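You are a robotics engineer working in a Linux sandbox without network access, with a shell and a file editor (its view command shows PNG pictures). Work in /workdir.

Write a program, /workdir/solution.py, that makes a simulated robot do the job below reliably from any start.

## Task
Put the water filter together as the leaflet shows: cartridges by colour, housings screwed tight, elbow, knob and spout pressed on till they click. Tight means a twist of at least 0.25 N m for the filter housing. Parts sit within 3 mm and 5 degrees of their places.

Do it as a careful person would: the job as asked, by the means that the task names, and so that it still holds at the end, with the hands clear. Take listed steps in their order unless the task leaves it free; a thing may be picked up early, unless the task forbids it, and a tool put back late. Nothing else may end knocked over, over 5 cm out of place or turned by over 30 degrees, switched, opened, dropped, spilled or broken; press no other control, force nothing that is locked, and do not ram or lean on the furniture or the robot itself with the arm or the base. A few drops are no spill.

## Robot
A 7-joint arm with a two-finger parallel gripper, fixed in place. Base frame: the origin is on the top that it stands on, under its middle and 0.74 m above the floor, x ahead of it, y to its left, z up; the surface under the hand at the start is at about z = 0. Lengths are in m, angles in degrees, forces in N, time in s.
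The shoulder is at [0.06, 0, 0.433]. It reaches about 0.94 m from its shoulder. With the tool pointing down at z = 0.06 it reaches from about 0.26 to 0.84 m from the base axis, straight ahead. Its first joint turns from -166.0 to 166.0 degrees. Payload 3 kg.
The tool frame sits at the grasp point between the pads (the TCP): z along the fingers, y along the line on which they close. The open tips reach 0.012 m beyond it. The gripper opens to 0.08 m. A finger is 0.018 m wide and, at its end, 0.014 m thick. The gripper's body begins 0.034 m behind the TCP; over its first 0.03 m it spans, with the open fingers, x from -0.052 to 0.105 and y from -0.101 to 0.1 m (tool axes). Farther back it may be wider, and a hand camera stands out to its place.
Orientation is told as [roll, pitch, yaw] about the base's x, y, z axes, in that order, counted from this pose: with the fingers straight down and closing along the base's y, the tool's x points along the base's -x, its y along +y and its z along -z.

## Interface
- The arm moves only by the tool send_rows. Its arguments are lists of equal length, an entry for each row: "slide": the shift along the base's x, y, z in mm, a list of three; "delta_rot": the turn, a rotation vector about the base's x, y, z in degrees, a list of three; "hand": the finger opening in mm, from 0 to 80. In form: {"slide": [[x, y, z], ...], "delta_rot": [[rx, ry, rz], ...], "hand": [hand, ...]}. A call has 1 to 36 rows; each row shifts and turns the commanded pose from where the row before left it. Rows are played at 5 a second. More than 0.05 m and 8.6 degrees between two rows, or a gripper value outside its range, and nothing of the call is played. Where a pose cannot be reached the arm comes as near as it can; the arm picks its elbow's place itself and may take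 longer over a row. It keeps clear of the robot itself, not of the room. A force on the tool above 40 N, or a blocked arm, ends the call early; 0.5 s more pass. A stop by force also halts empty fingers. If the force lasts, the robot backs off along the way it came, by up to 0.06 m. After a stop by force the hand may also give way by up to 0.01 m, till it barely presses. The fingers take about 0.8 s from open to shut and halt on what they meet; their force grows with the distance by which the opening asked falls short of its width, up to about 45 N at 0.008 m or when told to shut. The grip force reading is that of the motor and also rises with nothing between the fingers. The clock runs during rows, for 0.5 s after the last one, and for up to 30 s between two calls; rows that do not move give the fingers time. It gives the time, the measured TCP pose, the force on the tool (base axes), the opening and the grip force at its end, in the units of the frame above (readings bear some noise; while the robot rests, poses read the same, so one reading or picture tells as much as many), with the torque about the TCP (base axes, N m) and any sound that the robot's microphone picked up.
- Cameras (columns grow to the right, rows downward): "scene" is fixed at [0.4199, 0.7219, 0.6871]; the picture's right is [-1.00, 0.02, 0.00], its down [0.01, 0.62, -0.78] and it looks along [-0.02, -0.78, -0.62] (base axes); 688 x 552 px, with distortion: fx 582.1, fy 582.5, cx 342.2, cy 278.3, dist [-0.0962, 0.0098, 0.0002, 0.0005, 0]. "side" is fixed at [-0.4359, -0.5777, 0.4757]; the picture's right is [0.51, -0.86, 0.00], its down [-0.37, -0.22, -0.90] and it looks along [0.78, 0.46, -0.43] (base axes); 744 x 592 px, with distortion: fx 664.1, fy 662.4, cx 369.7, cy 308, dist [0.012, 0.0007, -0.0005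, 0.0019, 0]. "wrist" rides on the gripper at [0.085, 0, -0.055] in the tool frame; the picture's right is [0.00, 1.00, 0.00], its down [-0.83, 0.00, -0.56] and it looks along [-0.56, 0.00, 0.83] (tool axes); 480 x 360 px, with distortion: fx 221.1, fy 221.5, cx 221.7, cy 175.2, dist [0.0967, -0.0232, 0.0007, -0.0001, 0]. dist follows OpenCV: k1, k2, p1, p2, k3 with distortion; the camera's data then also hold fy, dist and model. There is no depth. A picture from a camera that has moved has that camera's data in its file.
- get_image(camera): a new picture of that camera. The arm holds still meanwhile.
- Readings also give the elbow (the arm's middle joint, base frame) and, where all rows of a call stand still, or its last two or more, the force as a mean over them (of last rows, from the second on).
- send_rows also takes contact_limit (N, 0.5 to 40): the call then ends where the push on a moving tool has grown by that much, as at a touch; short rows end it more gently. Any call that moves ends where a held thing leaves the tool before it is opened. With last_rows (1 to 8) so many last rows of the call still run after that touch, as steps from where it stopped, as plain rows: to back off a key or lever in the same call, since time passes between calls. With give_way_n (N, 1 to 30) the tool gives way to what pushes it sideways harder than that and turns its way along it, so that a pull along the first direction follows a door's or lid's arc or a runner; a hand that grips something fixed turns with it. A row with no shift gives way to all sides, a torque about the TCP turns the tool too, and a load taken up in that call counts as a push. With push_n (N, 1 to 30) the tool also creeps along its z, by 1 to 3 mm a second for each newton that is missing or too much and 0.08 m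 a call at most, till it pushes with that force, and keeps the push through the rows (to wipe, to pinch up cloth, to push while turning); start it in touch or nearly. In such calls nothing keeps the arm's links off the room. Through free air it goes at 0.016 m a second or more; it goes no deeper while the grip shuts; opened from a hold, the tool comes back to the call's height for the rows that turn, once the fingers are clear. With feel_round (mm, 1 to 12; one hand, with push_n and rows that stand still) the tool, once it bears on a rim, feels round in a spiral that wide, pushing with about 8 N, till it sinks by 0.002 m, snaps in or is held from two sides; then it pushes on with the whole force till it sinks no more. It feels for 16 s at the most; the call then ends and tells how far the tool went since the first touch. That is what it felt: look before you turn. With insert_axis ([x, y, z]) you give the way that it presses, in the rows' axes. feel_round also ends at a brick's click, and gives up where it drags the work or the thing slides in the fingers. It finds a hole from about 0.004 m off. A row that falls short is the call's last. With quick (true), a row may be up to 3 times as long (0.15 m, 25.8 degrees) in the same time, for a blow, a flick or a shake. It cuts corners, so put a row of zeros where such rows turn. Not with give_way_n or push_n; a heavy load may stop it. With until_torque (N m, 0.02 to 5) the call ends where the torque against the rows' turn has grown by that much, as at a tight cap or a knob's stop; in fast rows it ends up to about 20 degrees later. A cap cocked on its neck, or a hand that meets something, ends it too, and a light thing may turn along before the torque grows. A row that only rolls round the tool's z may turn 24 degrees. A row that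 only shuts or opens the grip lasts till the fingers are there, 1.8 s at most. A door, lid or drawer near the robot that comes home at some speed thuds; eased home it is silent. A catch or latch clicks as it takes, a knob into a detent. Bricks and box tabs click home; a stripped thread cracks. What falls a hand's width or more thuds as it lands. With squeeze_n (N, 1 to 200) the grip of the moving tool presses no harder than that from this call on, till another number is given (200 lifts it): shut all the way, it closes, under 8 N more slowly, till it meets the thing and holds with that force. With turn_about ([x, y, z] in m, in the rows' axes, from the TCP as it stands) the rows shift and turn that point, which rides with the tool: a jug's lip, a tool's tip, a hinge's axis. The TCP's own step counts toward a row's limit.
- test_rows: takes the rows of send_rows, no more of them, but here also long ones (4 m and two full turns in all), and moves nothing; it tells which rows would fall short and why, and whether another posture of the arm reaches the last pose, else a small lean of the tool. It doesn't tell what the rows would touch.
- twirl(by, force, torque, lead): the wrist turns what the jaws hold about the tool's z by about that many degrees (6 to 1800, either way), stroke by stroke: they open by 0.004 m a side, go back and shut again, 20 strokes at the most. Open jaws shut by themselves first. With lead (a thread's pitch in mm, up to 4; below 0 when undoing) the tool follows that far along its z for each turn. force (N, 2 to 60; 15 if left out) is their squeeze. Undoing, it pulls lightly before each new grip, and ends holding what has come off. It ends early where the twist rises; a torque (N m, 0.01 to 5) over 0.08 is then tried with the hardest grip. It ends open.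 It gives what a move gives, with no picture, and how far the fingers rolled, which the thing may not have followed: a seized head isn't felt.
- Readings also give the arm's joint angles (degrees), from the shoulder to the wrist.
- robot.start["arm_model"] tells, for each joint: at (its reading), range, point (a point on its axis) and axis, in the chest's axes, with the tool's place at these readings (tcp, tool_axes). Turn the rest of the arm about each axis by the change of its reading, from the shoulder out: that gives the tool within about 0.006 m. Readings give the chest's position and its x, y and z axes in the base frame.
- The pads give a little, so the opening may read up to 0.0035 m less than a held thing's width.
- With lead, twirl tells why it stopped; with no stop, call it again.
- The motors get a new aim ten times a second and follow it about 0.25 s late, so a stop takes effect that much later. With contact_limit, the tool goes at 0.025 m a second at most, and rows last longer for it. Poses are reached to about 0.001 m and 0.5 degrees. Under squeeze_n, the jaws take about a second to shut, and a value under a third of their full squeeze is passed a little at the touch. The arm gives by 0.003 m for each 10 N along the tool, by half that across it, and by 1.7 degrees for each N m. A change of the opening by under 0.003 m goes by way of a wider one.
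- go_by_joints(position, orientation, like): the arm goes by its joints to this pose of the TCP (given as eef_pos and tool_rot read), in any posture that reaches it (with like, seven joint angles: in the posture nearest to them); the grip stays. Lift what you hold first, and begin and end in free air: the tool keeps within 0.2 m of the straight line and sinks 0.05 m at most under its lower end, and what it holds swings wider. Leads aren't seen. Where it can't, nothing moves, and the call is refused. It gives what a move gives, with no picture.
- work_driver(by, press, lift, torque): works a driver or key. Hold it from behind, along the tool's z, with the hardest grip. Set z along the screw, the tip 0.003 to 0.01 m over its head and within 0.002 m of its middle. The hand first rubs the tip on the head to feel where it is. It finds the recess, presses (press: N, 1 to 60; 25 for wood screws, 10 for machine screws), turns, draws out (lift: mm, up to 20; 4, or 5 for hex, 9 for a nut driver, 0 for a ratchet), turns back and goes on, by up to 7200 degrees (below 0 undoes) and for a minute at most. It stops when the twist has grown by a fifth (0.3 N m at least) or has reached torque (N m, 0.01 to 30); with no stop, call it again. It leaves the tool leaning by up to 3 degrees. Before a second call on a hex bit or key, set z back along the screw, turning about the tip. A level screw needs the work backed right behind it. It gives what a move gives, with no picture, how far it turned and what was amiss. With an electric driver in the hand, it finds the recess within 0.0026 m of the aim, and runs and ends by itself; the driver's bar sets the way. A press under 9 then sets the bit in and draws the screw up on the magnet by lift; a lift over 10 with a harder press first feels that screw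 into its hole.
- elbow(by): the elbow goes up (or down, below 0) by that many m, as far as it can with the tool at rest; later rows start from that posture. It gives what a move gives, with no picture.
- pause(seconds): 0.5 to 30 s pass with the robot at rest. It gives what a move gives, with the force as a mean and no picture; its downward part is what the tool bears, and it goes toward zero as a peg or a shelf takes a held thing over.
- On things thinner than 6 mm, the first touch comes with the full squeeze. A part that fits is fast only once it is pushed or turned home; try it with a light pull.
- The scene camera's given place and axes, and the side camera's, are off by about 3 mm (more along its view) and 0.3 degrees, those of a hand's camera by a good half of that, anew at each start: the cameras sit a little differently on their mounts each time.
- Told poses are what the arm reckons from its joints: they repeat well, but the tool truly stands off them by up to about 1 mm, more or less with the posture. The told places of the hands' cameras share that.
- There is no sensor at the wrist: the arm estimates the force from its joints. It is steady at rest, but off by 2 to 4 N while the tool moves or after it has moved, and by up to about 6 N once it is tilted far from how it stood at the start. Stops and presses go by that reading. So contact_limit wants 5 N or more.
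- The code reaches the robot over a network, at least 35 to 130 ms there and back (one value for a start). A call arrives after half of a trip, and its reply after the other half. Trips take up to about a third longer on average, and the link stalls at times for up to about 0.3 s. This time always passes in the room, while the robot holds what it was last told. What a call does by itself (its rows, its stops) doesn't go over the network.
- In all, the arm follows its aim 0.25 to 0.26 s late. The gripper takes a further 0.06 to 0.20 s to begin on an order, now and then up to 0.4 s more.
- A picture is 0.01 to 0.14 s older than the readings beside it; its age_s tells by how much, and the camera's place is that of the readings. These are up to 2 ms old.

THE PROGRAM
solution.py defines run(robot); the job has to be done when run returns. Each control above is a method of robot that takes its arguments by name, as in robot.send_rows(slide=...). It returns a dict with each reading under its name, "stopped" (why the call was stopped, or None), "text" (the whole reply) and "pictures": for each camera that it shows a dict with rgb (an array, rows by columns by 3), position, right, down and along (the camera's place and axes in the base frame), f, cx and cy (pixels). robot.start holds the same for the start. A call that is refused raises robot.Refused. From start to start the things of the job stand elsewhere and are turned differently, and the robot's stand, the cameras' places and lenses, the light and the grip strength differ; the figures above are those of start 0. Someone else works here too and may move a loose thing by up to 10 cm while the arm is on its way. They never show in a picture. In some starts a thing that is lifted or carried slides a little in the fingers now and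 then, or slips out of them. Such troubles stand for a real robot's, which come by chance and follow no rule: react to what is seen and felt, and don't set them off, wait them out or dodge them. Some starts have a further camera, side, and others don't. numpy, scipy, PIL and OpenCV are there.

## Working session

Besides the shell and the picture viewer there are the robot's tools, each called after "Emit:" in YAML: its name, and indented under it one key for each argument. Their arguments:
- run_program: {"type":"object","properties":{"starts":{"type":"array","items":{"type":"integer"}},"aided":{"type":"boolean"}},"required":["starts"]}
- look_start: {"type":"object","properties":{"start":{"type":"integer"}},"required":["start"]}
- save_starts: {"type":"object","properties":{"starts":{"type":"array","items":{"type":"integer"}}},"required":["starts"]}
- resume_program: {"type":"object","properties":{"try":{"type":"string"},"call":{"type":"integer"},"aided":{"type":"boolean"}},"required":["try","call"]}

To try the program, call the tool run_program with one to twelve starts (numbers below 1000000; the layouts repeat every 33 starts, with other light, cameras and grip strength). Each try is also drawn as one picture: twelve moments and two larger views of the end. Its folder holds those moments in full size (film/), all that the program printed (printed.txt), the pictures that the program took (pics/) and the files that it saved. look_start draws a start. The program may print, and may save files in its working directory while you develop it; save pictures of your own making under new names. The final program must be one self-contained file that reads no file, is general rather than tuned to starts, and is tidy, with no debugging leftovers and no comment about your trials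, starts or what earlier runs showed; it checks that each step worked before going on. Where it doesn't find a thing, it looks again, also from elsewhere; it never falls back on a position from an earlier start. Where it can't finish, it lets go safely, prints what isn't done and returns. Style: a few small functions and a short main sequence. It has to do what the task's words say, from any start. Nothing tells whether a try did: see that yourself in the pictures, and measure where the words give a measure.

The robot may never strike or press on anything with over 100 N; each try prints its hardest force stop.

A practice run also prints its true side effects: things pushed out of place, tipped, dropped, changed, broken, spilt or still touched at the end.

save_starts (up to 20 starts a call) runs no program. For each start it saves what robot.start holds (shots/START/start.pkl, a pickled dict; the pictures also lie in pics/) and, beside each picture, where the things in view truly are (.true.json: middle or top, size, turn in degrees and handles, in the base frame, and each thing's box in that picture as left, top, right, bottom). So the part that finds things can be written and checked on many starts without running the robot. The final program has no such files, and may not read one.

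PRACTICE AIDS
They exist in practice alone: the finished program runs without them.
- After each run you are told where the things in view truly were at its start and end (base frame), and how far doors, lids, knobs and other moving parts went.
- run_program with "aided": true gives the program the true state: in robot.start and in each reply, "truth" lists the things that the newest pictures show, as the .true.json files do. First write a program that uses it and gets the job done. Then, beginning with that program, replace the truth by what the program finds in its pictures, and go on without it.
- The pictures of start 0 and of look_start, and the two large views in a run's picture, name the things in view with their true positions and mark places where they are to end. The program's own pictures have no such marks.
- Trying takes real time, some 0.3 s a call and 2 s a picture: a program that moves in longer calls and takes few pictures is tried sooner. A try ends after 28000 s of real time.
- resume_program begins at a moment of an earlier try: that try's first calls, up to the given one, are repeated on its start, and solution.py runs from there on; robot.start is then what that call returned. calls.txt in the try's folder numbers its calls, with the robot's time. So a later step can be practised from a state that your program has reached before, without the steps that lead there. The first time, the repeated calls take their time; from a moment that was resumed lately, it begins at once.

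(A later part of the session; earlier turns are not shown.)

```bash
cd /workdir && wc -l src/*.py && cat src/a_*.py src/b_*.py
```

```text
  191 src/a_geometry.py
  123 src/b_parts.py
  143 src/c_vision.py
  189 src/d_finding.py
  129 src/e_reach.py
   69 src/f_arm.py
   77 src/g_cell.py
  132 src/h_survey.py
  181 src/i_handling.py
  222 src/j_job.py
 1456 total
"""Puts the water filter together in the order of its leaflet.

Lengths are in mm and angles in degrees. A pose is a 4 x 4 matrix; most helpers
take whole stacks of them, so that many candidates are judged at once.
"""
from contextlib import suppress
from dataclasses import dataclass, field
from itertools import product

import cv2
import numpy as np
from scipy import ndimage
from scipy.spatial import ConvexHull
from scipy.spatial.transform import Rotation

X, Y, Z = np.eye(3)
POINT = np.zeros((1, 4))    # a ball (x, y, z, radius) of no size


class Trouble(Exception):
    """A step did not go as it should."""


# ---------------------------------------------------------------- geometry

def shift(vector):
    pose = np.zeros(np.shape(vector)[:-1] + (4, 4)) + np.eye(4)
    pose[..., :3, 3] = vector
    return pose


def turn(axis, angle):
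    angle = np.radians(angle)[..., None, None]
    cross = np.zeros((4, 4))
    cross[:3, :3] = np.cross(np.eye(3), axis)
    return np.eye(4) + np.sin(angle) * cross + (1 - np.cos(angle)) * (cross @ cross)


def twist(step):
    """The pose for a shift and a rotation vector, six numbers in all."""
    step = np.asarray(step, float)
    pose = shift(step[..., :3])
    pose[..., :3, :3] = Rotation.from_rotvec(step[..., 3:], degrees=True).as_matrix()
    return pose


def inverse(pose):
    back = shift(-np.einsum("...ji,...j->...i", pose[..., :3, :3], pose[..., :3, 3]))
    back[..., :3, :3] = np.swapaxes(pose[..., :3, :3], -1, -2)
    return back


def apply(pose, points):
    return np.asarray(points, float) @ np.swapaxes(pose[..., :3, :3], -1, -2) + pose[..., None, :3, 3]


def place_of(pose, point=(0, 0, 0)):
    return pose[..., :3, :3] @ np.asarray(point, float) + pose[..., :3, 3]


def dot(first, second):
    return np.einsum("...i,...i->...", first, second)


def length(vector):
    return np.sqrt(dot(vector, vector))


def unit(vector):
    return vector / (length(vector)[..., None] + 1e-9)


def raised(pose, height):
    return shift(np.multiply.outer(height, Z)) @ pose


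def withdrawn(tool, way):
    return tool @ shift(np.multiply.outer(way, -Z))


def lean(pose):
    return np.degrees(np.arccos(np.clip(pose[..., 2, 2], -1, 1)))


def heading(vector):
    return np.degrees(np.arctan2(vector[..., 1], vector[..., 0]))


def difference(first, second):
    """The shift and the rotation vector that lead from one pose to another."""
    rotation = Rotation.from_matrix(second[:3, :3] @ first[:3, :3].T)
    return np.r_[place_of(second) - place_of(first), rotation.as_rotvec(degrees=True)]


def grid(*axes):
    return np.stack(np.meshgrid(*axes, indexing="ij"), -1).reshape(-1, len(axes)).astype(float)


def span(reach, step):
    return np.arange(-reach, reach + step / 2, step)


def circle(radius, angles):
    return radius * turn(Z, angles)[..., :3, 0]


class Shape:
    """A solid of cylinders (radius, end, end) and boxes (corner, corner).

    Tubes are cylinders whose rims don't show, glass hides nothing, and lines
    only show.
    """

    def __init__(self, cylinders=(), tubes=(), glass=(), lines=(), boxes=()):
        solids = [*cylinders, *tubes, *glass]
        self.radius = np.array([r for r, _, _ in solids], float)
        self.start = np.array([a for _, a, _ in solids], float).reshape(-1, 3)
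        along = np.array([b for _, _, b in solids], float).reshape(-1, 3) - self.start
        self.axis, self.size = unit(along), length(along)
        self.opaque = (np.arange(len(solids)) < len(solids) - len(glass)) & (self.size > 1)
        self.boxes = np.array(boxes, float).reshape(-1, 2, 3)
        corners = np.vstack([self.start, self.start + along, *self.boxes])
        self.middle = (corners.min(0) + corners.max(0)) / 2
        self.bound = length(corners - self.middle).max() + self.radius.max(initial=0)
        edges = [e for solid in [*solids, *lines] for e in self._sides(*solid)]
        edges += [e for cylinder in cylinders for e in self._rims(*cylinder)]
        self.edges = [np.array(column, float) for column in zip(*edges)]
        self.balls = np.array([(*(start + axis * along), radius)
                               for start, axis, size, radius in zip(self.start, self.axis, self.size, self.radius)
                               for along in np.arange(min(radius, size) / 2, size, max(radius, 8)) if size > 1]).reshape(-1, 4)
        self.balls[:, 2] = self.balls[:, 2:].max(1)

    @staticmethod
    def _sides(radius, start, end):
        along = np.subtract(end, start)
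        count = min(round(length(along) / 3.5), 14)
        return [(start + along * (k + .5) / count, unit(along), side)
                for k in range(count) for side in {radius, -radius}]

    @staticmethod
    def _rims(radius, start, end):
        axis = unit(np.subtract(end, start))
        frame = Rotation.align_vectors([axis], [Z])[0].as_matrix()
        spokes = circle(1, np.linspace(0, 360, 12 + int(radius), endpoint=False)) @ frame.T
        ends = (start, end) if length(np.subtract(end, start)) > 1 else (end,)
        return [(centre + radius * spoke, np.cross(axis, spoke), 0) for centre in ends for spoke in spokes]

    def distance(self, points):
        """How far the points are outside the solid; below 0 inside."""
        axial = points @ self.axis.T - (self.start * self.axis).sum(1)
        square = length(points)[..., None] ** 2 - 2 * points @ self.start.T + length(self.start) ** 2
        rounds = np.stack([np.sqrt(np.abs(square - axial ** 2)) - self.radius,
                           np.abs(axial - self.size / 2) - self.size / 2], -1)
        blocks = np.maximum(self.boxes[:, 0] - points[..., None, :], points[..., None, :] - self.boxes[:, 1])
        return np.minimum(*[(length(np.maximum(over, 0)) + np.minimum(over.max(-1), 0)).min(-1, initial=1e3)
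                            for over in (rounds, blocks)])

    def hides(self, points, eye):
        """Whether something opaque stands between each point and the eye."""
        hidden = np.zeros(points.shape[:-1], bool)
        sight = eye - points
        for low, high in self.boxes[(self.boxes[:, 1] - self.boxes[:, 0]).min(1) > 10]:
            ends = [np.moveaxis((corner - points) / (sight + 1e-9), -1, 0).copy() for corner in (low + 2, high - 2)]
            hidden |= np.minimum(*ends).max(0, initial=0) < np.maximum(*ends).min(0, initial=1)
        for k in np.flatnonzero(self.opaque):
            offset, axis = points - self.start[k], self.axis[k]
            axial, climb = offset @ axis, sight @ axis + 1e-9
            ends = (.4 - axial) / climb, (self.size[k] - .4 - axial) / climb
            first, last = np.maximum(np.minimum(*ends), 0), np.minimum(np.maximum(*ends), 1)
            offset, drift = offset - axial[..., None] * axis, sight - climb[..., None] * axis
            nearest = np.clip(-dot(offset, drift) / (dot(drift, drift) + 1e-9), first, last)
            hidden |= (first < last) & (length(offset + nearest[..., None] * drift) < self.radius[k] - .4)
        return hidden

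    def outline(self, eye, every=1):
        """Points of the edges as seen from the eye, their tangents, and which of them show."""
        centres, tangents, radii = (column[::every] for column in self.edges)
        points = centres + radii[:, None] * unit(np.cross(tangents, eye - centres))
        return points, tangents, ~self.hides(points, eye)


def post(radius, low, high, x=0, y=0):
    return radius, (x, y, low), (x, y, high)


def disc(radius, height, x=0, y=0):
    return post(radius, height, height + .1, x, y)


def bent(radius, points):
    return [(radius, a, b) for a, b in zip(points, points[1:])]


# ------------------------------------------------------------------- parts

# Colours as logarithms of red, green and blue, counted from the table's.
WHITE, BLACK = (.1, .1, .1), (-1.15, -1.15, -1.1)
BLUE, YELLOW, ORANGE = (-1.07, -.72, -.2), (-.1, -.27, -1.22), (.1, -.25, -.65)
SPINS, PITCHES = np.arange(0, 360, 10), span(70, 5)
BOSSES = (-86, 0, 86)
SEAL_RADIUS = 26.25
UPRIGHT = 0, 0


@dataclass(eq=False)
class Kind:
    """What is known of a sort of thing. Its frame stands on its foot."""
    name: str
    shape: Shape
    colour: tuple = None
    patch: tuple = (0, 0)       # radius and height of a circle inside its colour
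    ring: tuple = None          # radius and height of the rim it is spotted by
    tumbles: tuple = ()         # (roll, tip) of the ways it may lie on its side
    grips: list = field(default_factory=list)
    blot: tuple = None          # colour, radius and place of a spot that stands out more than its body
    halo: Shape = None          # a shell round a shiny thing, where there should be no edges
    floors: tuple = (0, 8)      # heights that it may rest on, the usual one first
    round: bool = True
    count: int = 1
    depth: float = 0            # how far it slides into its seat
    drop: float = 0             # how far above its seat it is let go
    slack: float = 8            # how much wider the fingers open to let go
    clicks: bool = False

    @property
    def tall(self):
        return self.shape.middle[2] > 40


@dataclass(eq=False)
class Thing:
    kind: Kind
    pose: np.ndarray
    likeness: float = 0

    @property
    def shape(self):
        return self.kind.shape

    @property
    def middle(self):
        return place_of(self.pose, self.shape.middle)


def grips(width, point, spins=None, pitches=PITCHES, aside=0, above=False, handicap=0):
    """Sets of tool poses that hold a part alike, each with the width that it reads and its handicap.

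    The pads' middle is at the point, or with above their lowest corner.
    """
    found = []
    for spin, pitch in product([SPINS] if spins is None else np.reshape(spins, (-1, 1)), pitches):
        rise = above * 9.3 * (np.cos(np.radians(pitch)) + abs(np.sin(np.radians(pitch))))
        found.append((shift(point) @ turn(Z, spin) @ shift((0, aside, rise)) @ withdrawn(turn(Y, 180 + pitch), 3), width, handicap))
    return found


def cartridge(name, colour):
    return Kind(name + " cartridge", Shape([post(20, 0, 96), disc(6.8, 96), disc(6.8, -.1)]), colour, (14, 88), (20, 96),
                [(0, 90)], grips(39.5, (0, 0, 78)), depth=16)


BASE = Kind("base", Shape(
    [solid for x in BOSSES for solid in (post(22.7, 32, 47.2, x, 14), post(6.3, 47.2, 62.6, x, 14), disc(6.2, 32, x - 30.6, -38))]
    + [post(12, 32, 53.5, -150, 12), disc(6.5, 53.5, -150, 12), post(12, 32, 53.2, 150, 20), disc(6.5, 53.2, 150, 20),
       post(12.9, 32, 36, 150, -34), post(3.8, 36, 47.4, 150, -34)], boxes=[((-175, -58, 0), (175, 58, 33))]),
    ring=(22.7, 47.2), round=False,
    grips=[grip for spin in range(0, 360, 15)
           for grip in grips(45.6, (0, 14, 34.7), spin, span(40, 10), above=True, handicap=15 * abs(np.sin(np.radians(spin))))])
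MAT = Kind("mat", Shape(
    [solid for x, y, top in ((72.4, -90, 20.4), (72.4, 0, 20.4), (72.4, 90, 20.4), (128.4, -90, 27))
     for solid in (post(10.2, 8, top, x, y), disc(6.6, top, x, y))] + [post(10.2, 8, 32, 128.1, 105.2)],
    lines=bent(0, [(-41.3, -134.6, 8), (158.3, -134.6, 8), (158.3, 134.6, 8), (-41.3, 134.6, 8), (-41.3, -134.6, 8)]),
    boxes=[((-41.3, -134.6, 0), (158.3, 134.6, 8))]
    + [((-31, y + rail - 2, 8), (31, y + rail + 2, 16)) for y in (-90, 0, 90) for rail in (-17, 17)]), round=False)
SEAL = Kind("seal", Shape(glass=bent(2.25, circle(SEAL_RADIUS, np.arange(0, 361, 15)) + 2.25 * Z)), BLACK, (SEAL_RADIUS, 2),
            (28.5, 2.25), floors=(16, 8, 0), count=3, drop=19.5, slack=4.5,
            grips=[grip for side in (1, -1) for low, pitches in ((.7, [0]), (-3, span(55, 5)))
                   for grip in grips(4.6, (0, 0, low), None, pitches, side * SEAL_RADIUS, above=True, handicap=20 * (low > 0))])
CARTRIDGES = cartridge("white", WHITE), cartridge("black", BLACK), cartridge("orange", ORANGE)
STOPPER = Kind("stopper", Shape([post(6.6, 0, 10.8), post(15.9, 10.8, 13.3), post(7, 13.3, 24)]), BLUE, (9, 13), None,
               [(0, 48)], grips(13.4, (0, 0, 14.5), above=True), count=3, depth=10)
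HOUSING = Kind("housing", Shape([disc(28.7, 20), disc(23.3, 20), disc(24.7, 127)], tubes=[post(29, 0, 20)], glass=[post(25.7, 20, 127)]),
               WHITE, (27, 20), (23.3, 20), [(0, 91.5)], grips(51.6, (0, 0, 110)), count=3, depth=116)
SCREEN = Kind("screen", Shape([post(5.9, 0, 17), post(10.8, 17, 18.8), post(6.3, 18.8, 28.3), disc(2.8, 28.3)]), YELLOW, (4, 21), None,
              [(0, 74), (0, 114)], grips(12, (0, 0, 19.5), above=True), depth=16)
ELBOW = Kind("elbow", Shape([post(16, 0, 35.3), (7.2, (16, 0, 28.3), (29.6, 0, 28.3)), (7.4, (29.6, 0, 28.3), (33.8, 0, 28.3))]),
             WHITE, (9, 18), (16, 35.3), [(75, 90), (-75, 90)],
             grips(49.3, (9, 0, 27), (90, -90)) + grips(31.6, (0, 0, 24), [s + d for s in (0, 180) for d in (-30, -15, 0, 15, 30)])
             + [grip for spin, side in ((105, 1), (-105, 1), (75, -1), (-75, -1))
                for grip in grips(31.6, (0, 0, 11), spin, side * np.arange(50, 91, 5), handicap=30)],
             blot=(BLUE, 1, (32, 0, 28)), round=False, depth=21, clicks=True)
KNOB = Kind("knob", Shape([post(13.4, 0, 19.8)]), BLUE, (7, 11), None, [(0, 90)], grips(27, (0, 0, 4), above=True), depth=12, clicks=True)
ARCH = [(37 - 37 * np.cos(angle), 0, 132.5 + 37 * np.sin(angle)) for angle in np.linspace(0, np.pi, 13)]
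SPOUT = Kind("spout", Shape([post(9.3, 19, 42)], tubes=[post(5, 0, 19), *bent(4.7, [(0, 0, 42), *ARCH, (74, 0, 122)])]),
             halo=Shape(glass=bent(7.7, [(0, 0, 50), *ARCH, (74, 0, 122)])),
             grips=grips(9.3, (1, 0, 142), 0, span(50, 5)) + grips(9.3, (1, 0, 142), 180, span(50, 5), handicap=8),
             round=False, depth=18, clicks=True)
LEAFLET = Kind("leaflet", Shape(lines=bent(0, [(0, -210, 200), (0, -210, 0), (0, 210, 0), (0, 210, 200)]),
                                boxes=[((0, -212, -20), (130, 212, 302))]))
WALL = Kind("wall", Shape(lines=bent(0, [(x, 0, 0) for x in span(600, 200)]), boxes=[((-2000, 0, -50), (2000, 300, 2000))]))
STAND = Kind("stand", Shape([post(110, 0, 70), post(35, 100, 1200, -160, 170)], boxes=[((-200, -125, 70), (150, 220, 100))]))
COLUMN = Kind("robot", Shape([post(80, 100, 330, 60), post(125, 330, 520, 60)], boxes=[((-95, -95, 100), (60, 95, 240))]))
PARTS = SPOUT, SEAL, *CARTRIDGES[::-1], HOUSING, STOPPER, KNOB, SCREEN, ELBOW

# The leaflet's steps, each with the pose of its part on the base.
STEPS = [*((SEAL, shift((x, 14, 32))) for x in BOSSES),
         *((kind, shift((x, 14, 48))) for kind, x in zip(CARTRIDGES, BOSSES)),
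         *((STOPPER, shift((x, 14, 133.5))) for x in BOSSES),
         *((HOUSING, shift((x, 14, 44))) for x in BOSSES),
         (SCREEN, shift((-150, 12, 37.5))),
         (ELBOW, shift((-150, 12, 45)) @ turn(Z, 90)),
         (KNOB, shift((150, -34, 35.5))),
         (SPOUT, shift((150, 20, 36)) @ turn(Z, -90))]
SPOUT_HOLDER = 128.1, 105.2, 13.5
```

```bash
cd /workdir && cat src/e_*.py src/f_*.py src/g_*.py
```

```text
# ---------------------------------------------------------------- reaching

SHOULDER, UPPER_ARM, FOREARM, WRIST = np.array([(60, 0, 433), (82.5, 0, 316), (-82.5, 0, 384), (88, 0, -207)])
LOWEST, HIGHEST = np.array([(-164, -99, -164, 32, -164, -33, -209), (164, 99, 164, 174, 164, 179, 119)])
CAMERA = shift((85, 0, -55)) @ turn(Y, -34)
BLOCKED = 100       # costs from here on mean that it can't be done

# Balls (x, y, z, radius) that fill a finger, the rest of the hand and the forearm.
FINGER_BALLS = np.array([(x, y, 12.3, 0) for x in (-9, 9) for y in (0, 13)]
                        + [(-2, 7, 4.5, 7), (2, 7, 4.5, 7), (0, 9.5, -8, 9), (0, 16, -23, 10)])
HAND_BALLS = np.array([(0, y, -56, 23) for y in span(82, 20.5)] + [(0, y, -92, 33) for y in span(70, 28)]
                      + [(x, y, z, 14) for x in (80, 95) for y in (-5, 5) for z in (-58, -76)]
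                      + [(50, 0, -72, 18), (-42, 0, -57, 16), (-42, 0, -75, 16), (-62, 0, -127, 30), (0, 0, -148, 54), (0, 0, -205, 60)])
ARM_BALLS = np.array([(0, 0, 0, 80), (-82, 0, 100, 70), (-82, 0, 200, 75), (-82, 0, 300, 85), (-82, 0, 384, 85)])


def finger_balls(opening):
    return np.vstack([(FINGER_BALLS + (0, opening / 2, 0, 0)) * (1, side, 1, 1) for side in (1, -1)])


def forearm_and_tool(joints):
    q = np.moveaxis(joints, -1, 0)
    forearm = shift(SHOULDER) @ turn(Z, q[0]) @ turn(Y, q[1]) @ turn(Z, q[2]) @ shift(UPPER_ARM) @ turn(Y, q[3])
    wrist = forearm @ shift(FOREARM) @ turn(Z, q[4]) @ turn(Y, q[5] - 180)
    return forearm, wrist @ shift(WRIST) @ turn(Z, -q[6]) @ turn(Y, 180)


def joints_for(tool, roll):
    """The joint angles that reach a pose with the last joint at roll; nan where there are none."""
    wrist = tool @ turn(Y, 180) @ turn(Z, roll) @ shift(-WRIST)
    way = -place_of(inverse(wrist), SHOULDER)
    upper, fore = length(UPPER_ARM), length(FOREARM)
    with np.errstate(invalid="ignore"):
        bend = np.degrees(np.arccos((length(way) ** 2 - upper ** 2 - fore ** 2) / (2 * upper * fore))
                          + np.arcsin(UPPER_ARM[0] / upper) - np.arcsin(FOREARM[0] / fore))
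        bent_way = place_of(turn(Y, -bend), UPPER_ARM) + FOREARM
        nod = np.degrees(np.arctan2(-way[..., 0], way[..., 2]) - np.arccos(bent_way[..., 2] / length(way[..., ::2])))
    swing = heading((turn(Y, nod)[..., :3, :3] @ way[..., None])[..., 0] * bent_way[..., :1] * (1, -1, 1))
    shoulder = wrist @ turn(Y, -nod) @ turn(Z, -swing) @ turn(Y, -bend)
    side = np.where(shoulder[..., 2, :1] > 0, -1, 1)
    return np.stack(np.broadcast_arrays(heading(side * shoulder[..., :3, 2]), side[..., 0] * lean(shoulder),
                                        heading(side * shoulder[..., 2, :2] * (-1, 1)), bend, swing, (nod + 270) % 360 - 90, roll), -1)


def postures(tools):
    """For each row of tool poses: the least strain with which the arm passes them, and its joint angles."""
    joints = joints_for(tools[:, None], np.arange(LOWEST[6] + 4, HIGHEST[6], 6.)[:, None])
    margin = np.minimum(joints - LOWEST, HIGHEST - joints)
    strain = (np.where(margin > 1.5, 3 * np.exp(-np.abs(margin) / 5), BLOCKED).sum(-1)
              + np.nan_to_num((joints[..., 2] / 60) ** 2 + (joints[..., 4] / 70) ** 2)).max(-1)
    return strain.min(1), joints[np.arange(len(tools)), strain.argmin(1)]


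def gaps(poses, balls, things, floor=0):
    """How far each of the balls, carried in each of the poses, stays from the table and the things."""
    centres = apply(poses, balls[:, :3])
    radii = np.broadcast_to(balls[:, 3], centres.shape[:-1])
    gap = centres[..., 2] - radii - floor
    for thing in things:
        near = length(centres - thing.middle) < thing.shape.bound + radii + 40
        gap[near] = np.minimum(gap[near], thing.shape.distance(apply(inverse(thing.pose), centres[near])) - radii[near])
    return gap


def crowding(poses, balls, things, least, comfort, floor=0):
    gap = gaps(poses, balls, things, floor).min(-1, initial=1e3)
    return np.where(gap < least, BLOCKED + least - gap, 4 * np.exp((least - np.maximum(gap, least)) / comfort))


def arm_crowding(joints, things):
    return crowding(forearm_and_tool(joints)[0], ARM_BALLS, [thing for thing in things if thing.kind is not COLUMN], 2, 14)


def way_in(tools):
    """The open hand comes and goes along its fingers."""
    return withdrawn(tools[..., None, :, :], [0, 12, 30, 55, 85])


def way_out(tools, rise):
    """With a part, the hand first rises and then backs away."""
    return withdrawn(raised(tools[..., None, :, :], [rise / 2, rise, rise, rise]), [0, 0, 35, 70])


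def effort(tools, opening, things, rise=0, load=np.zeros((0, 4)), held=np.eye(4)):
    """The cost of working at each tool pose, and the joint angles where the way in and the way out end.

    The load is the balls of a part, and held its pose in the hand.
    """
    cost, ends = np.full(len(tools), 1. * BLOCKED), np.zeros((len(tools), 2, 7))
    come, leave = way_in(tools), way_out(tools, rise)
    crowd = (crowding(come, finger_balls(opening), things, .3, 2).max(1)
             + crowding(np.concatenate([come, leave], 1), HAND_BALLS, things, 3, 8).max(1))
    free = crowd < BLOCKED
    if free.any():
        crowd += crowding(leave[:, 2:] @ held[..., None, :, :], load, things, 2, 5).max(1)
        strain, joints = postures(np.stack([come[:, -1], leave[:, -1], tools], 1)[free])
        cost[free] = crowd[free] + strain + arm_crowding(np.nan_to_num(joints), things).max(1) + ((180 - lean(tools[free])) / 45) ** 2
        ends[free] = joints[:, :2]
    return cost, ends


def heights_over(joints):
    """Postures above this one, with the tool turned alike, and last the folded arm."""
    lifts = np.array([(0, -a, 0, -b, 0, a + b, 0) for a in (0, 10, 22, 40) for b in (0, 14, 32)])
    folded = heading(place_of(forearm_and_tool(joints)[1]) - SHOULDER), -25, 0, 135, 0, 70, joints[6]
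    return np.vstack([joints, np.clip(joints + lifts[1:], LOWEST + 8, HIGHEST - 8), folded])


def leg_costs(starts, ends, balls, things):
    """The cost of going straight by the joints from each start to each end."""
    change = ends - starts[:, None]
    size = np.abs(change * (1, 1, 1, 1, .6, .6, .3)).max(-1)
    shares = np.linspace(0, 1, 2 + int(size.max() / 3))[1:]
    joints = starts[:, None, None] + change[:, :, None] * shares[:, None]
    crowd = crowding(forearm_and_tool(joints)[1], balls, things, 2, 14) + arm_crowding(joints, things)
    return (size > 0) * (.3 + size / 60 + 3 * crowd.max(-1) + crowd.mean(-1) * size / 8)


def route(start, goal, balls, things):
    """The postures to pass on the way to the goal."""
    ups, downs = heights_over(start), heights_over(goal)
    cost = (leg_costs(start[None], ups, balls, things).T + leg_costs(ups, downs, balls, things)
            + leg_costs(downs, goal[None], balls, things).T)
    up, down = np.unravel_index(cost.argmin(), cost.shape)
    if cost[up, down] > 3 * BLOCKED:
        raise Trouble("there is no free way for the arm")
    return [ups[up]] * bool(up) + [downs[down]] * bool(down) + [goal]


# ------------------------------------------------------------------ moving

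class Arm:
    """The robot's controls in mm, with its latest readings."""

    def __init__(self, robot):
        self.robot, self.opening, self.mount, self.clicks = robot, 80, np.eye(4), 0
        self.read(robot.start)

    def read(self, reply):
        self.tool = shift(np.array(reply["eef_pos"]) * 1000)
        self.tool[:3, :3] = Rotation.from_euler("xyz", reply["tool_rot"], degrees=True).as_matrix() * (-1, 1, -1)
        self.joints, self.width = np.array(reply["joint angles"]), reply["gripper_width"] * 1000
        self.push, self.stopped, self.text = reply["contact_force"][2], reply["stopped"], reply["text"]
        self.clicks += "snap" in self.text

    def call(self, control, **arguments):
        try:
            self.read(getattr(self.robot, control)(**arguments))
        except self.robot.Refused as refusal:
            raise Trouble(f"{control} was refused: {refusal}") from None

    def as_rows(self, steps):
        steps = np.array(steps, float)
        return dict(slide=steps[:, :3].tolist(), delta_rot=steps[:, 3:].tolist(), hand=[float(self.opening)] * len(steps))

    def grip(self, opening):
        if opening != self.opening:
            self.opening = opening
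            self.nudge((0, 0, 0))

    def nudge(self, vector):
        self.call("send_rows", **self.as_rows([(*vector, 0, 0, 0)]))

    def slide(self, goal, pace=20, **limits):
        """Goes straight to the goal, by the pace in each row."""
        way = difference(self.tool, goal)
        count = int(np.clip(np.ceil(max(length(way[:3]) / pace, length(way[3:]) / 6)), 1, 36))
        self.call("send_rows", **self.as_rows([way / count] * count), **limits)

    def glide(self, goal, pace=20, **limits):
        """As slide, where nothing should be in the way."""
        self.slide(goal, pace, **limits)
        if length(difference(self.tool, goal)[:3]) > 4:
            raise Trouble(f"the hand fell short: {self.stopped}")

    def can_pass(self, poses):
        steps = [difference(a, b) for a, b in zip([self.tool, *poses], poses)]
        return "every row is in reach" in self.robot.test_rows(**self.as_rows(steps))["text"]

    def hop(self, goal, stage=50):
        """Goes straight by the joints, in stages short enough for the robot to accept."""
        count = int(np.ceil((np.abs(goal - self.joints) * (1, 1, 1, 1, 1, 1, .3)).max() / stage - .02))
        for joints in np.linspace(self.joints, goal, count + 1)[1:]:
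            tool = forearm_and_tool(joints)[1]
            angles = Rotation.from_matrix(tool[:3, :3] * (-1, 1, -1)).as_euler("xyz", degrees=True)
            try:
                self.call("go_by_joints", position=(place_of(tool) / 1000).tolist(), orientation=angles.tolist(), like=joints.tolist())
            except Trouble:
                if stage < 15:
                    raise
                self.hop(joints, stage / 2)
            if self.stopped:
                raise Trouble(f"the arm was stopped: {self.stopped}")

    def view(self):
        return View(self.robot.get_image(camera="wrist")["pictures"]["wrist"], self.tool, self.width, self.mount)


class Cell:
    """What stands where, and the arm's moves and looks among it."""

    def __init__(self, robot):
        self.arm = Arm(robot)
        self.room = [Thing(STAND, np.eye(4)), Thing(COLUMN, np.eye(4))]
        self.base = self.mat = self.held = None     # the held thing's pose is told in the tool's frame
        self.loose, self.fitted = [], []            # the fitted things' poses are told in the base's frame
        self.focus = None                           # the thing being worked on, where it last stood
        self.surveyed, self.fence = False, None    # the fence's lines enclose all that was found
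        self.balked = []                            # tool poses that the arm would not take

    def things(self, *but):
        fitted = [Thing(thing.kind, self.base.pose @ thing.pose) for thing in self.fitted]
        return [thing for thing in (*self.room, self.mat, self.base, *self.loose, *fitted) if thing and thing not in but]

    def misses(self, kind):
        return sum(thing.kind is kind for thing in (*self.fitted, *self.loose, self.held) if thing) < kind.count

    def take(self, thing):
        self.held = Thing(thing.kind, inverse(self.arm.tool) @ thing.pose)
        if thing is self.base:
            self.base = None
        else:
            self.loose.remove(thing)

    def leave(self):
        thing, self.held = Thing(self.held.kind, self.arm.tool @ self.held.pose), None
        if thing.kind is BASE:
            self.base = thing
        else:
            self.loose.append(thing)
        self.focus = thing
        return thing

    def load(self):
        """The balls of the held thing in the tool's frame."""
        if not self.held:
            return np.zeros((0, 4))
        return np.c_[apply(self.held.pose, self.held.shape.balls[:, :3]), self.held.shape.balls[:, 3]]

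    def hand(self):
        return np.vstack([finger_balls(self.arm.width), HAND_BALLS, self.load()])

    def travel(self, goal):
        for joints in route(self.arm.joints, goal, self.hand(), self.things()):
            self.arm.hop(joints)

    def look_at(self, point, distance, earlier=()):
        """A view of the point from about that far, from another side than the earlier views."""
        if not self.held:
            self.arm.grip(80)
        yaw, slant, far = grid(np.arange(0, 360, 20), (-10, 12, 25, 38, 52), np.array([1, 1.3, 1.7, 2.2]) * distance).T
        cameras = shift(point) @ turn(Z, yaw) @ withdrawn(turn(Y, 180 - slant), far)
        tools, eyes = cameras @ inverse(CAMERA), place_of(cameras)
        things, unknown = self.things(), 180 * any(kind.tall and self.misses(kind) for kind in PARTS)
        cost, joints = postures(tools[:, None])
        joints = np.nan_to_num(joints[:, 0])
        cost += (crowding(tools, self.hand(), things, 20, 15) + crowding(tools, self.hand(), [], 10, 5, unknown)
                 + arm_crowding(joints, things) + np.abs(joints - self.arm.joints).max(1) / 70 + 6 * far / distance + ((slant - 30) / 20) ** 2)
        blockers = [thing for thing in things if thing.shape.distance(apply(inverse(thing.pose), [point]))[0] > 3]
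        for spot in point + circle(12, (0, 120, 240)) + 5 * Z:
            cost += 4 * hidden(np.tile(spot, (len(eyes), 1)), eyes, blockers)
        for view in earlier:
            cost += 8 * np.exp(-(length(unit(eyes - point) - unit(place_of(view.pose) - point)) / .45) ** 2)
        if cost.min() > BLOCKED:
            raise Trouble("there is no place to look from")
        self.travel(joints[cost.argmin()])
        return self.arm.view()

    def inspect(self, points, distance=210):
        views = []
        for point in points:
            views.append(self.look_at(point, distance, views))
        return views
```

```bash
cd /workdir && cat src/c_*.py src/d_*.py
```

```text
# ------------------------------------------------------------------ seeing

FINGER_CORNERS = np.array([(x, y, z) for x in (-11, 11) for y, z in ((-1, 13.5), (16, 13.5), (31, -15), (31, -50), (3, -50))])


class View:
    """A picture of the wrist camera with its geometry."""

    def __init__(self, picture, tool, opening, mount):
        self.told = shift(np.array(picture["position"]) * 1000)
        axes = np.transpose([picture[name] for name in ("right", "down", "along")])
        self.told[:3, :3] = Rotation.from_matrix(axes).as_matrix()
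        self.mount, self.tool = mount, tool
        self.focal = np.array([picture["f"], picture.get("fy", picture["f"])])
        self.centre = np.array([picture["cx"], picture["cy"]])
        self.lens = np.array(picture.get("dist", np.zeros(5)))
        self.rgb = cv2.GaussianBlur(picture["rgb"].astype(np.float32), (0, 0), .7)
        tone = np.log(self.rgb + 6)
        self.tone = tone - np.median(tone[tone.sum(2) >= np.median(tone.sum(2))], 0)
        self.open = np.zeros(self.rgb.shape[:2], np.float32)
        self.open[4:-18, 4:-4] = 1
        for side in (1, -1):
            corners = self.project(apply(tool, (FINGER_CORNERS + Y * opening / 2) * (1, side, 1)))
            cv2.fillConvexPoly(self.open, cv2.convexHull(corners.astype(np.int32)), 0)
        self.grain = grain_of(self.tone) * self.open[..., None]

    @property
    def pose(self):
        return self.told @ self.mount

    def project(self, points):
        local = apply(inverse(self.pose), points)
        flat = np.clip(local[..., :2] / np.maximum(local[..., 2:], 1), -1.5, 1.5)
        k1, k2, p1, p2, k3 = self.lens
        r2 = np.minimum(length(flat)[..., None] ** 2, 2.5)
        return self.centre + self.focal * (flat * (1 + r2 * (k1 + r2 * (k2 + r2 * k3))) + r2 * (p2, p1)
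                                           + 2 * flat * (flat @ (p2, p1))[..., None])

    def rays(self, pixels):
        matrix = np.array([[self.focal[0], 0, self.centre[0]], [0, self.focal[1], self.centre[1]], Z])
        flat = cv2.undistortPoints(pixels.reshape(-1, 1, 2), matrix, self.lens).reshape(-1, 2)
        return unit(np.c_[flat, np.ones(len(flat))] @ self.pose[:3, :3].T)

    def sees(self, points, others=()):
        """The pixels of the points, and which of them are in sight."""
        pixels = self.project(points)
        shows = sample(self.open, pixels) > .99
        shows[shows] = ~hidden(np.asarray(points)[shows], place_of(self.pose), others)
        return pixels, shows

    def outline(self, shape, poses, others=(), every=1):
        """For a shape in some poses: its edge points, their pixels and normals, and which show."""
        local, tangents, shows = shape.outline(apply(inverse(poses), [place_of(self.pose)]), every)
        pixels, clear = self.sees(apply(poses, local), others)
        along = unit(self.project(apply(poses, local + .1 * tangents)) - pixels)
        return local, pixels, along[..., ::-1] * (1, -1), shows & clear


def hidden(points, eyes, things):
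    """Whether any of the things stands between each point and its eye."""
    covered, eyes = np.zeros(len(points), bool), np.broadcast_to(eyes, points.shape)
    if things:
        middles, sight = np.array([thing.middle for thing in things]), unit(points - eyes)
        aside = dot(middles, middles)[:, None] - 2 * middles @ eyes.T + dot(eyes, eyes) - (middles @ sight.T - dot(eyes, sight)) ** 2
        for thing, near in zip(things, aside < np.array([[thing.shape.bound ** 2] for thing in things])):
            if near.any():
                back = inverse(thing.pose)
                covered[near] |= thing.shape.hides(apply(back, points[near]), apply(back, eyes[near]))
    return covered


def sample(image, pixels):
    rows = pixels.astype(np.float32).reshape(len(pixels), -1, 2)
    return cv2.remap(image, rows, None, cv2.INTER_LINEAR).reshape(pixels.shape[:-1] + image.shape[2:])


def grain_of(tone):
    """The direction of the edge at each pixel as a doubled angle, of length near 1 where it is clear."""
    gx, gy = (cv2.Sobel(tone, -1, *order, scale=1 / 8) for order in ((1, 0), (0, 1)))
    xx, yy, xy = dot(gx, gx), dot(gy, gy), dot(gx, gy)
    return np.dstack([xx - yy, 2 * xy]) / (xx + yy + .07 ** 2)[..., None]


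def doubled(normals):
    return np.stack([normals[..., 0] ** 2 - normals[..., 1] ** 2, 2 * normals[..., 0] * normals[..., 1]], -1)


def match(shape, poses, views, others=()):
    """How well the shape's edges agree with the pictures in each pose: 0 for chance, 1 for a full match."""
    if len(poses) > 500:
        return np.concatenate([match(shape, some, views, others) for some in np.array_split(poses, len(poses) // 500 + 1)])
    every = 1 + 2 * (len(shape.edges[0]) // 120) if len(poses) > 100 else 1
    agreement, count = np.zeros(len(poses)), 12
    for view in views:
        _, pixels, normals, shows = view.outline(shape, poses, others, every)
        agreement += (dot(sample(view.grain, pixels), doubled(normals)) * shows).sum(-1)
        count += shows.sum(-1)
    return agreement / count


def nearest_edges(view, pixels, normals, reach):
    """How far along its normal the picture's edge lies from each pixel, and how clear that edge is."""
    steps = span(reach + .75, .25)
    profile = sample(view.rgb, pixels[:, None] + steps[:, None] * normals[:, None])
    slope = length(profile[:, 4:] - profile[:, :-4])
    steps, rows = steps[2:-2], np.arange(len(pixels))
    peaks = (slope[:, 1:-1] > slope[:, :-2]) & (slope[:, 1:-1] >= slope[:, 2:])
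    k = (slope[:, 1:-1] * peaks / (1 + (steps[1:-1] / reach) ** 2)).argmax(1) + 1
    before, top, after = slope[rows, k - 1], slope[rows, k], slope[rows, k + 1]
    offsets = steps[k] + np.clip((after - before) / (2 * top - before - after + 1e-6), -1, 1) / 8
    agreement = dot(sample(view.grain, pixels + offsets[:, None] * normals), doubled(normals))
    return offsets, np.maximum(agreement, 0) * peaks.any(1)


def refine(shape, pose, views, spread, axes=None, others=(), mount_spread=None):
    """Fits a pose to the pictures' edges, and with mount_spread the camera's mount as well.

    The spread tells how far the pose may be off along and about the axes, which
    are the base frame's at the shape's middle if none are given.
    """
    axes = shift(place_of(pose, shape.middle)) if axes is None else axes
    spread = np.r_[spread, np.zeros(6) if mount_spread is None else mount_spread]
    mount, fit = views[0].mount.copy(), np.zeros(12)
    for reach in (4, 3, 2.5, 2, 1.5, 1.5):
        trials = (fit + np.vstack([np.zeros(12), np.eye(12) * .01])) * spread
        poses = axes @ twist(trials[:, :6]) @ inverse(axes) @ pose
        rows = [np.zeros((0, 14))]
        for view in views:
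            local, pixels, normals, shows = view.outline(shape, poses[0], others)
            if shows.any():
                seen = view.pose @ inverse(view.told @ mount @ twist(trials[:, 6:])) @ poses
                slopes = dot(view.project(apply(seen[1:], local)) - pixels, normals).T / .01
                rows.append(np.c_[(slopes[shows], *nearest_edges(view, pixels[shows], normals[shows], reach))])
        slopes, offsets, clarity = np.split(np.vstack(rows), [12, 13], 1)
        step = np.zeros(12)
        for scale in (reach / 2, reach / 3, reach / 4):
            weighted = slopes.T * (clarity / (1 + ((offsets - slopes @ step[:, None]) / scale) ** 2)).T
            step = np.linalg.solve(weighted @ slopes + np.eye(12), weighted @ offsets[:, 0] - fit)
        fit += step
        views[0].mount[:] = mount @ twist((fit * spread)[6:])
    return axes @ twist((fit * spread)[:6]) @ inverse(axes) @ pose


# ----------------------------------------------------------------- finding

def facing(views, point, others=(), count=4):
    """The nearest of the views that have the point in sight."""
    seeing = [view for view in views if view.sees([point], others)[1][0]]
    return sorted(seeing, key=lambda view: length(place_of(view.pose) - point))[:count]


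def off_colour(tone, colour):
    miss = tone - colour
    shade = miss @ np.full((3, 1), 1 / 3)
    return length(.3 * shade + (miss - shade) / (.45 + length(colour - np.mean(colour))))


def hue_of(colour):
    return unit(np.subtract(colour, np.mean(colour) * (colour not in (WHITE, BLACK))))


def mean_seen(measure, points, views, others):
    """For each row of points, the mean of a measure of their tone in the views that show them."""
    total, count = 0, 1e-3
    for view in views:
        pixels, shows = view.sees(points, others)
        total += (measure(sample(view.tone, pixels)) * shows).sum(-1)
        count += shows.sum(-1)
    return total / count


def likeness(kind, poses, views, others=()):
    """The match of the edges, less what the colour is off and less stray edges close by."""
    score = match(kind.shape, poses, views, others)
    if kind.halo:
        score -= .7 * match(kind.halo, poses, views, others)
    if kind.colour:
        points = apply(poses, circle(kind.patch[0], range(0, 360, 60)) + kind.patch[1] * Z)
        score -= mean_seen(lambda tone: np.clip(off_colour(tone, kind.colour) - .3, 0, .5), points, views, others)
    if kind.blot:
        colour, _, spot = kind.blot
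        score += mean_seen(lambda tone: np.clip(tone @ hue_of(colour), 0, .25) - .1, apply(poses, [spot]), views, others)
    return score


def ring_cue(radius):
    offsets = grid(*[span(2 * round(radius / 2) + 4, 2)] * 2)
    weights = np.exp(-((length(offsets) - radius) / 1.8) ** 2)
    kernel = (doubled(unit(offsets)) * weights[:, None] / weights.sum()).reshape(round(len(offsets) ** .5), -1, 2)

    def cue(tone, shows):
        grain = grain_of(tone) * shows[..., None]
        return sum(cv2.filter2D(grain[..., k], -1, kernel[..., k].T) for k in (0, 1))
    return cue


def blob_cue(colour, radius):
    def cue(tone, shows):
        tint = tone @ hue_of(colour)
        ground = cv2.morphologyEx(np.where(shows, tint, 9), cv2.MORPH_OPEN, np.ones((radius + 7, radius + 7)))
        return cv2.GaussianBlur(np.maximum(tint - ground, 0) * shows, (0, 0), 1 + radius / 6)
    return cue


def sites(cue, views, region, level, count, others=()):
    """The places in the region (middle, reach), at that level, where the cue is strongest."""
    middle, reach = region
    axis = span(reach, 8)
    points = (grid(axis, axis, [level]) + middle * (1, 1, 0)).reshape(len(axis), -1, 3)
    total, seen = np.zeros((2, 4 * len(axis), 4 * len(axis)))
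    for view in views:
        pixels, shows = view.sees(points, others)
        weights = shows * np.maximum(1 - length(points - place_of(view.pose)) / 900, 0)
        for window in ndimage.find_objects(np.ceil(weights).astype(int)):
            fine = tuple(slice(4 * part.start, 4 * part.stop) for part in window)
            fine_pixels, fine_weights = (cv2.resize(image[window], None, fx=4, fy=4) for image in (pixels, weights))
            total[fine] += cue(sample(view.tone, fine_pixels), fine_weights > 0) * fine_weights
            seen[fine] += fine_weights
    strength = total / (seen + .25)
    peaks = (strength == ndimage.maximum_filter(strength, 13)) & (strength > .03)
    places = np.c_[points[0, 0, :2] + 2 * np.argwhere(peaks) - 3, np.zeros(peaks.sum())]
    strength = strength[peaks] * (gaps(shift(places + 20 * Z), POINT, others)[:, 0] > 5)
    return places[[k for k in np.argsort(-strength)[:count] if strength[k] > .25 * strength.max()]]


def climb(kind, poses, views, spread, others=()):
    """The thing that fits the pictures best near any of these poses."""
    dice = np.random.default_rng(0)
    for scale in (1, .6, .35, 0):
        best = poses[np.argsort(-likeness(kind, poses, views))[:10]]
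        axes = shift(place_of(best, kind.shape.middle * Z))
        steps = twist(dice.normal(0, scale, (20 * len(best), 6)) * spread).reshape(20, -1, 4, 4)
        poses = np.concatenate([best, *(axes @ steps @ inverse(axes) @ best)])
    pose = refine(kind.shape, best[likeness(kind, best, views, others).argmax()], views, spread, others=others)
    return Thing(kind, pose, likeness(kind, pose[None], views, others)[0])


def best_of(things):
    return max(things, key=lambda thing: thing.likeness, default=None)


def rests(kind, tumbles, spot):
    """The poses in which a part may stand or lie on the table or the mat, with that spot of it near the origin."""
    poses = np.concatenate([turn(Z, SPINS if tip or not kind.round else [0]) @ turn(Y, tip) @ turn(Z, roll) for roll, tip in tumbles])
    poses = poses @ shift(-np.array(spot))
    rims = np.vstack([kind.shape.outline(1e4 * eye)[0] for eye in (X, Y)])
    poses = raised(poses, -apply(poses, rims)[..., 2].min(1))
    offsets = span(4 * round(kind.shape.bound / 28), 4)
    return (shift(grid(offsets, offsets, kind.floors))[:, None] @ poses).reshape(-1, 4, 4)


def settle(kind, poses, views, others=()):
    """As climb, for a part that most likely rests squarely but may lean on something."""
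    square = climb(kind, poses, views, (2.5, 2.5, 0, 0, 0, 5), others)
    if square.likeness > .15:
        leaning = climb(kind, square.pose[None], views, (2, 2, 3, 10, 10, 5), others)
        if leaning.likeness > square.likeness + .06:
            return leaning
    return square


def sightings(kind, views, region, others, fallen=False):
    """Things of this kind that the views may show in the region."""
    searches = []
    if kind.ring:
        radius, height = kind.ring
        searches += [(ring_cue(radius), floor + height, rests(kind, [UPRIGHT], Z)) for floor in kind.floors[:3 if fallen else 1]]
    if kind.tumbles and (fallen or not kind.tall):
        colour, radius, spot = kind.blot or (kind.colour, min(kind.patch[0] + 7, 21), kind.patch[1] * Z)
        searches += [(blob_cue(colour, radius), 20, rests(kind, [UPRIGHT, *kind.tumbles], spot))]
    leads = []
    for cue, level, poses in searches:
        for site in sites(cue, views, region, level, 16, others):
            if seeing := facing(views, site + 25 * Z, others):
                scores = likeness(kind, shift(site) @ poses, seeing[:3])
                leads.append((scores.max(), shift(site) @ poses[np.argsort(-scores)[:60]], seeing))
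    leads = sorted(leads, key=lambda lead: -lead[0])[:kind.count + 3]
    return [settle(kind, poses, seeing, others) for _, poses, seeing in leads]


def turned_about(kind, places, offsets, views):
    """A large thing that has one of the offsets at one of the places."""
    poses = (turn(Z, np.arange(0, 360, 3))[:, None] @ shift(-np.array(offsets))).reshape(-1, 4, 4)
    return best_of(climb(kind, shift(place * (1, 1, 0)) @ poses, seeing, (2, 2, 0, 0, 0, 1))
                   for place in places if (seeing := facing(views, place)))


def landmarks(views):
    """Points in space that one view and the next both show."""
    sift, found, points = cv2.SIFT_create(contrastThreshold=.02), [], []
    for view in views:
        keys, looks = sift.detectAndCompute(view.rgb.mean(2).astype(np.uint8), view.open.astype(np.uint8))
        if keys:
            found.append((place_of(view.pose), view.rays(np.array([key.pt for key in keys])), looks))
    for (eye, rays, looks), (next_eye, next_rays, next_looks) in zip(found, found[1:]):
        for pair in cv2.BFMatcher(crossCheck=True).match(looks, next_looks):
            ray, next_ray = rays[pair.queryIdx], next_rays[pair.trainIdx]
            normal = np.cross(ray, next_ray)
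            way = np.cross(next_eye - eye, next_ray) @ normal / (normal @ normal + 1e-9)
            if way > 0 and abs(unit(normal) @ (next_eye - eye)) < 3:
                points.append(eye + way * ray)
    return np.reshape(points, (-1, 3))


def find_leaflet(views):
    """The plane, leaning back by 30 degrees, that holds most of the landmarks above the table."""
    points = landmarks(views)
    points = points[(points[:, 2] > 20) & (points[:, 2] < 300)]
    if len(points) < 20:
        return None
    frames = turn(Z, np.arange(360)) @ turn(Y, 30)
    local = apply(inverse(frames), points)
    members = np.abs(local[:, ::3, None, 0] - local[:, None, :, 0]) < 4
    frame, anchor = np.unravel_index(members.sum(2).argmax(), members.shape[:2])
    middle = place_of(frames[frame], np.median(local[frame][members[frame, anchor]], 0))
    foot = middle - frames[frame, :3, 2] * middle[2] / frames[frame, 2, 2]
    return climb(LEAFLET, shift(foot) @ frames[frame] @ shift(np.outer(span(90, 2), Y)), views, (1.5, 1.5, 0, 0, 0, .5))


def find_wall(views, mat, others):
    """The wall rises behind the table's far edge, which runs along the mat."""
    poses = mat.pose @ shift(np.outer(np.arange(300, 700, 2), Y))
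    scores = match(WALL.shape, poses, views, others)
    return Thing(WALL, poses[np.argmax(scores > .5 * scores.max())], scores.max())


def find_spout(views, mat, others):
    poses = mat.pose @ shift(SPOUT_HOLDER) @ turn(Z, np.arange(0, 360, 2)) @ turn(Y, 2)
    seeing = [view for view in views if view.sees(apply(poses[0], [(0, 0, 40), (0, 0, 150)]))[1].any()]
    return climb(SPOUT, poses, seeing, (1, 1, .5, .7, .7, 2), others)
```

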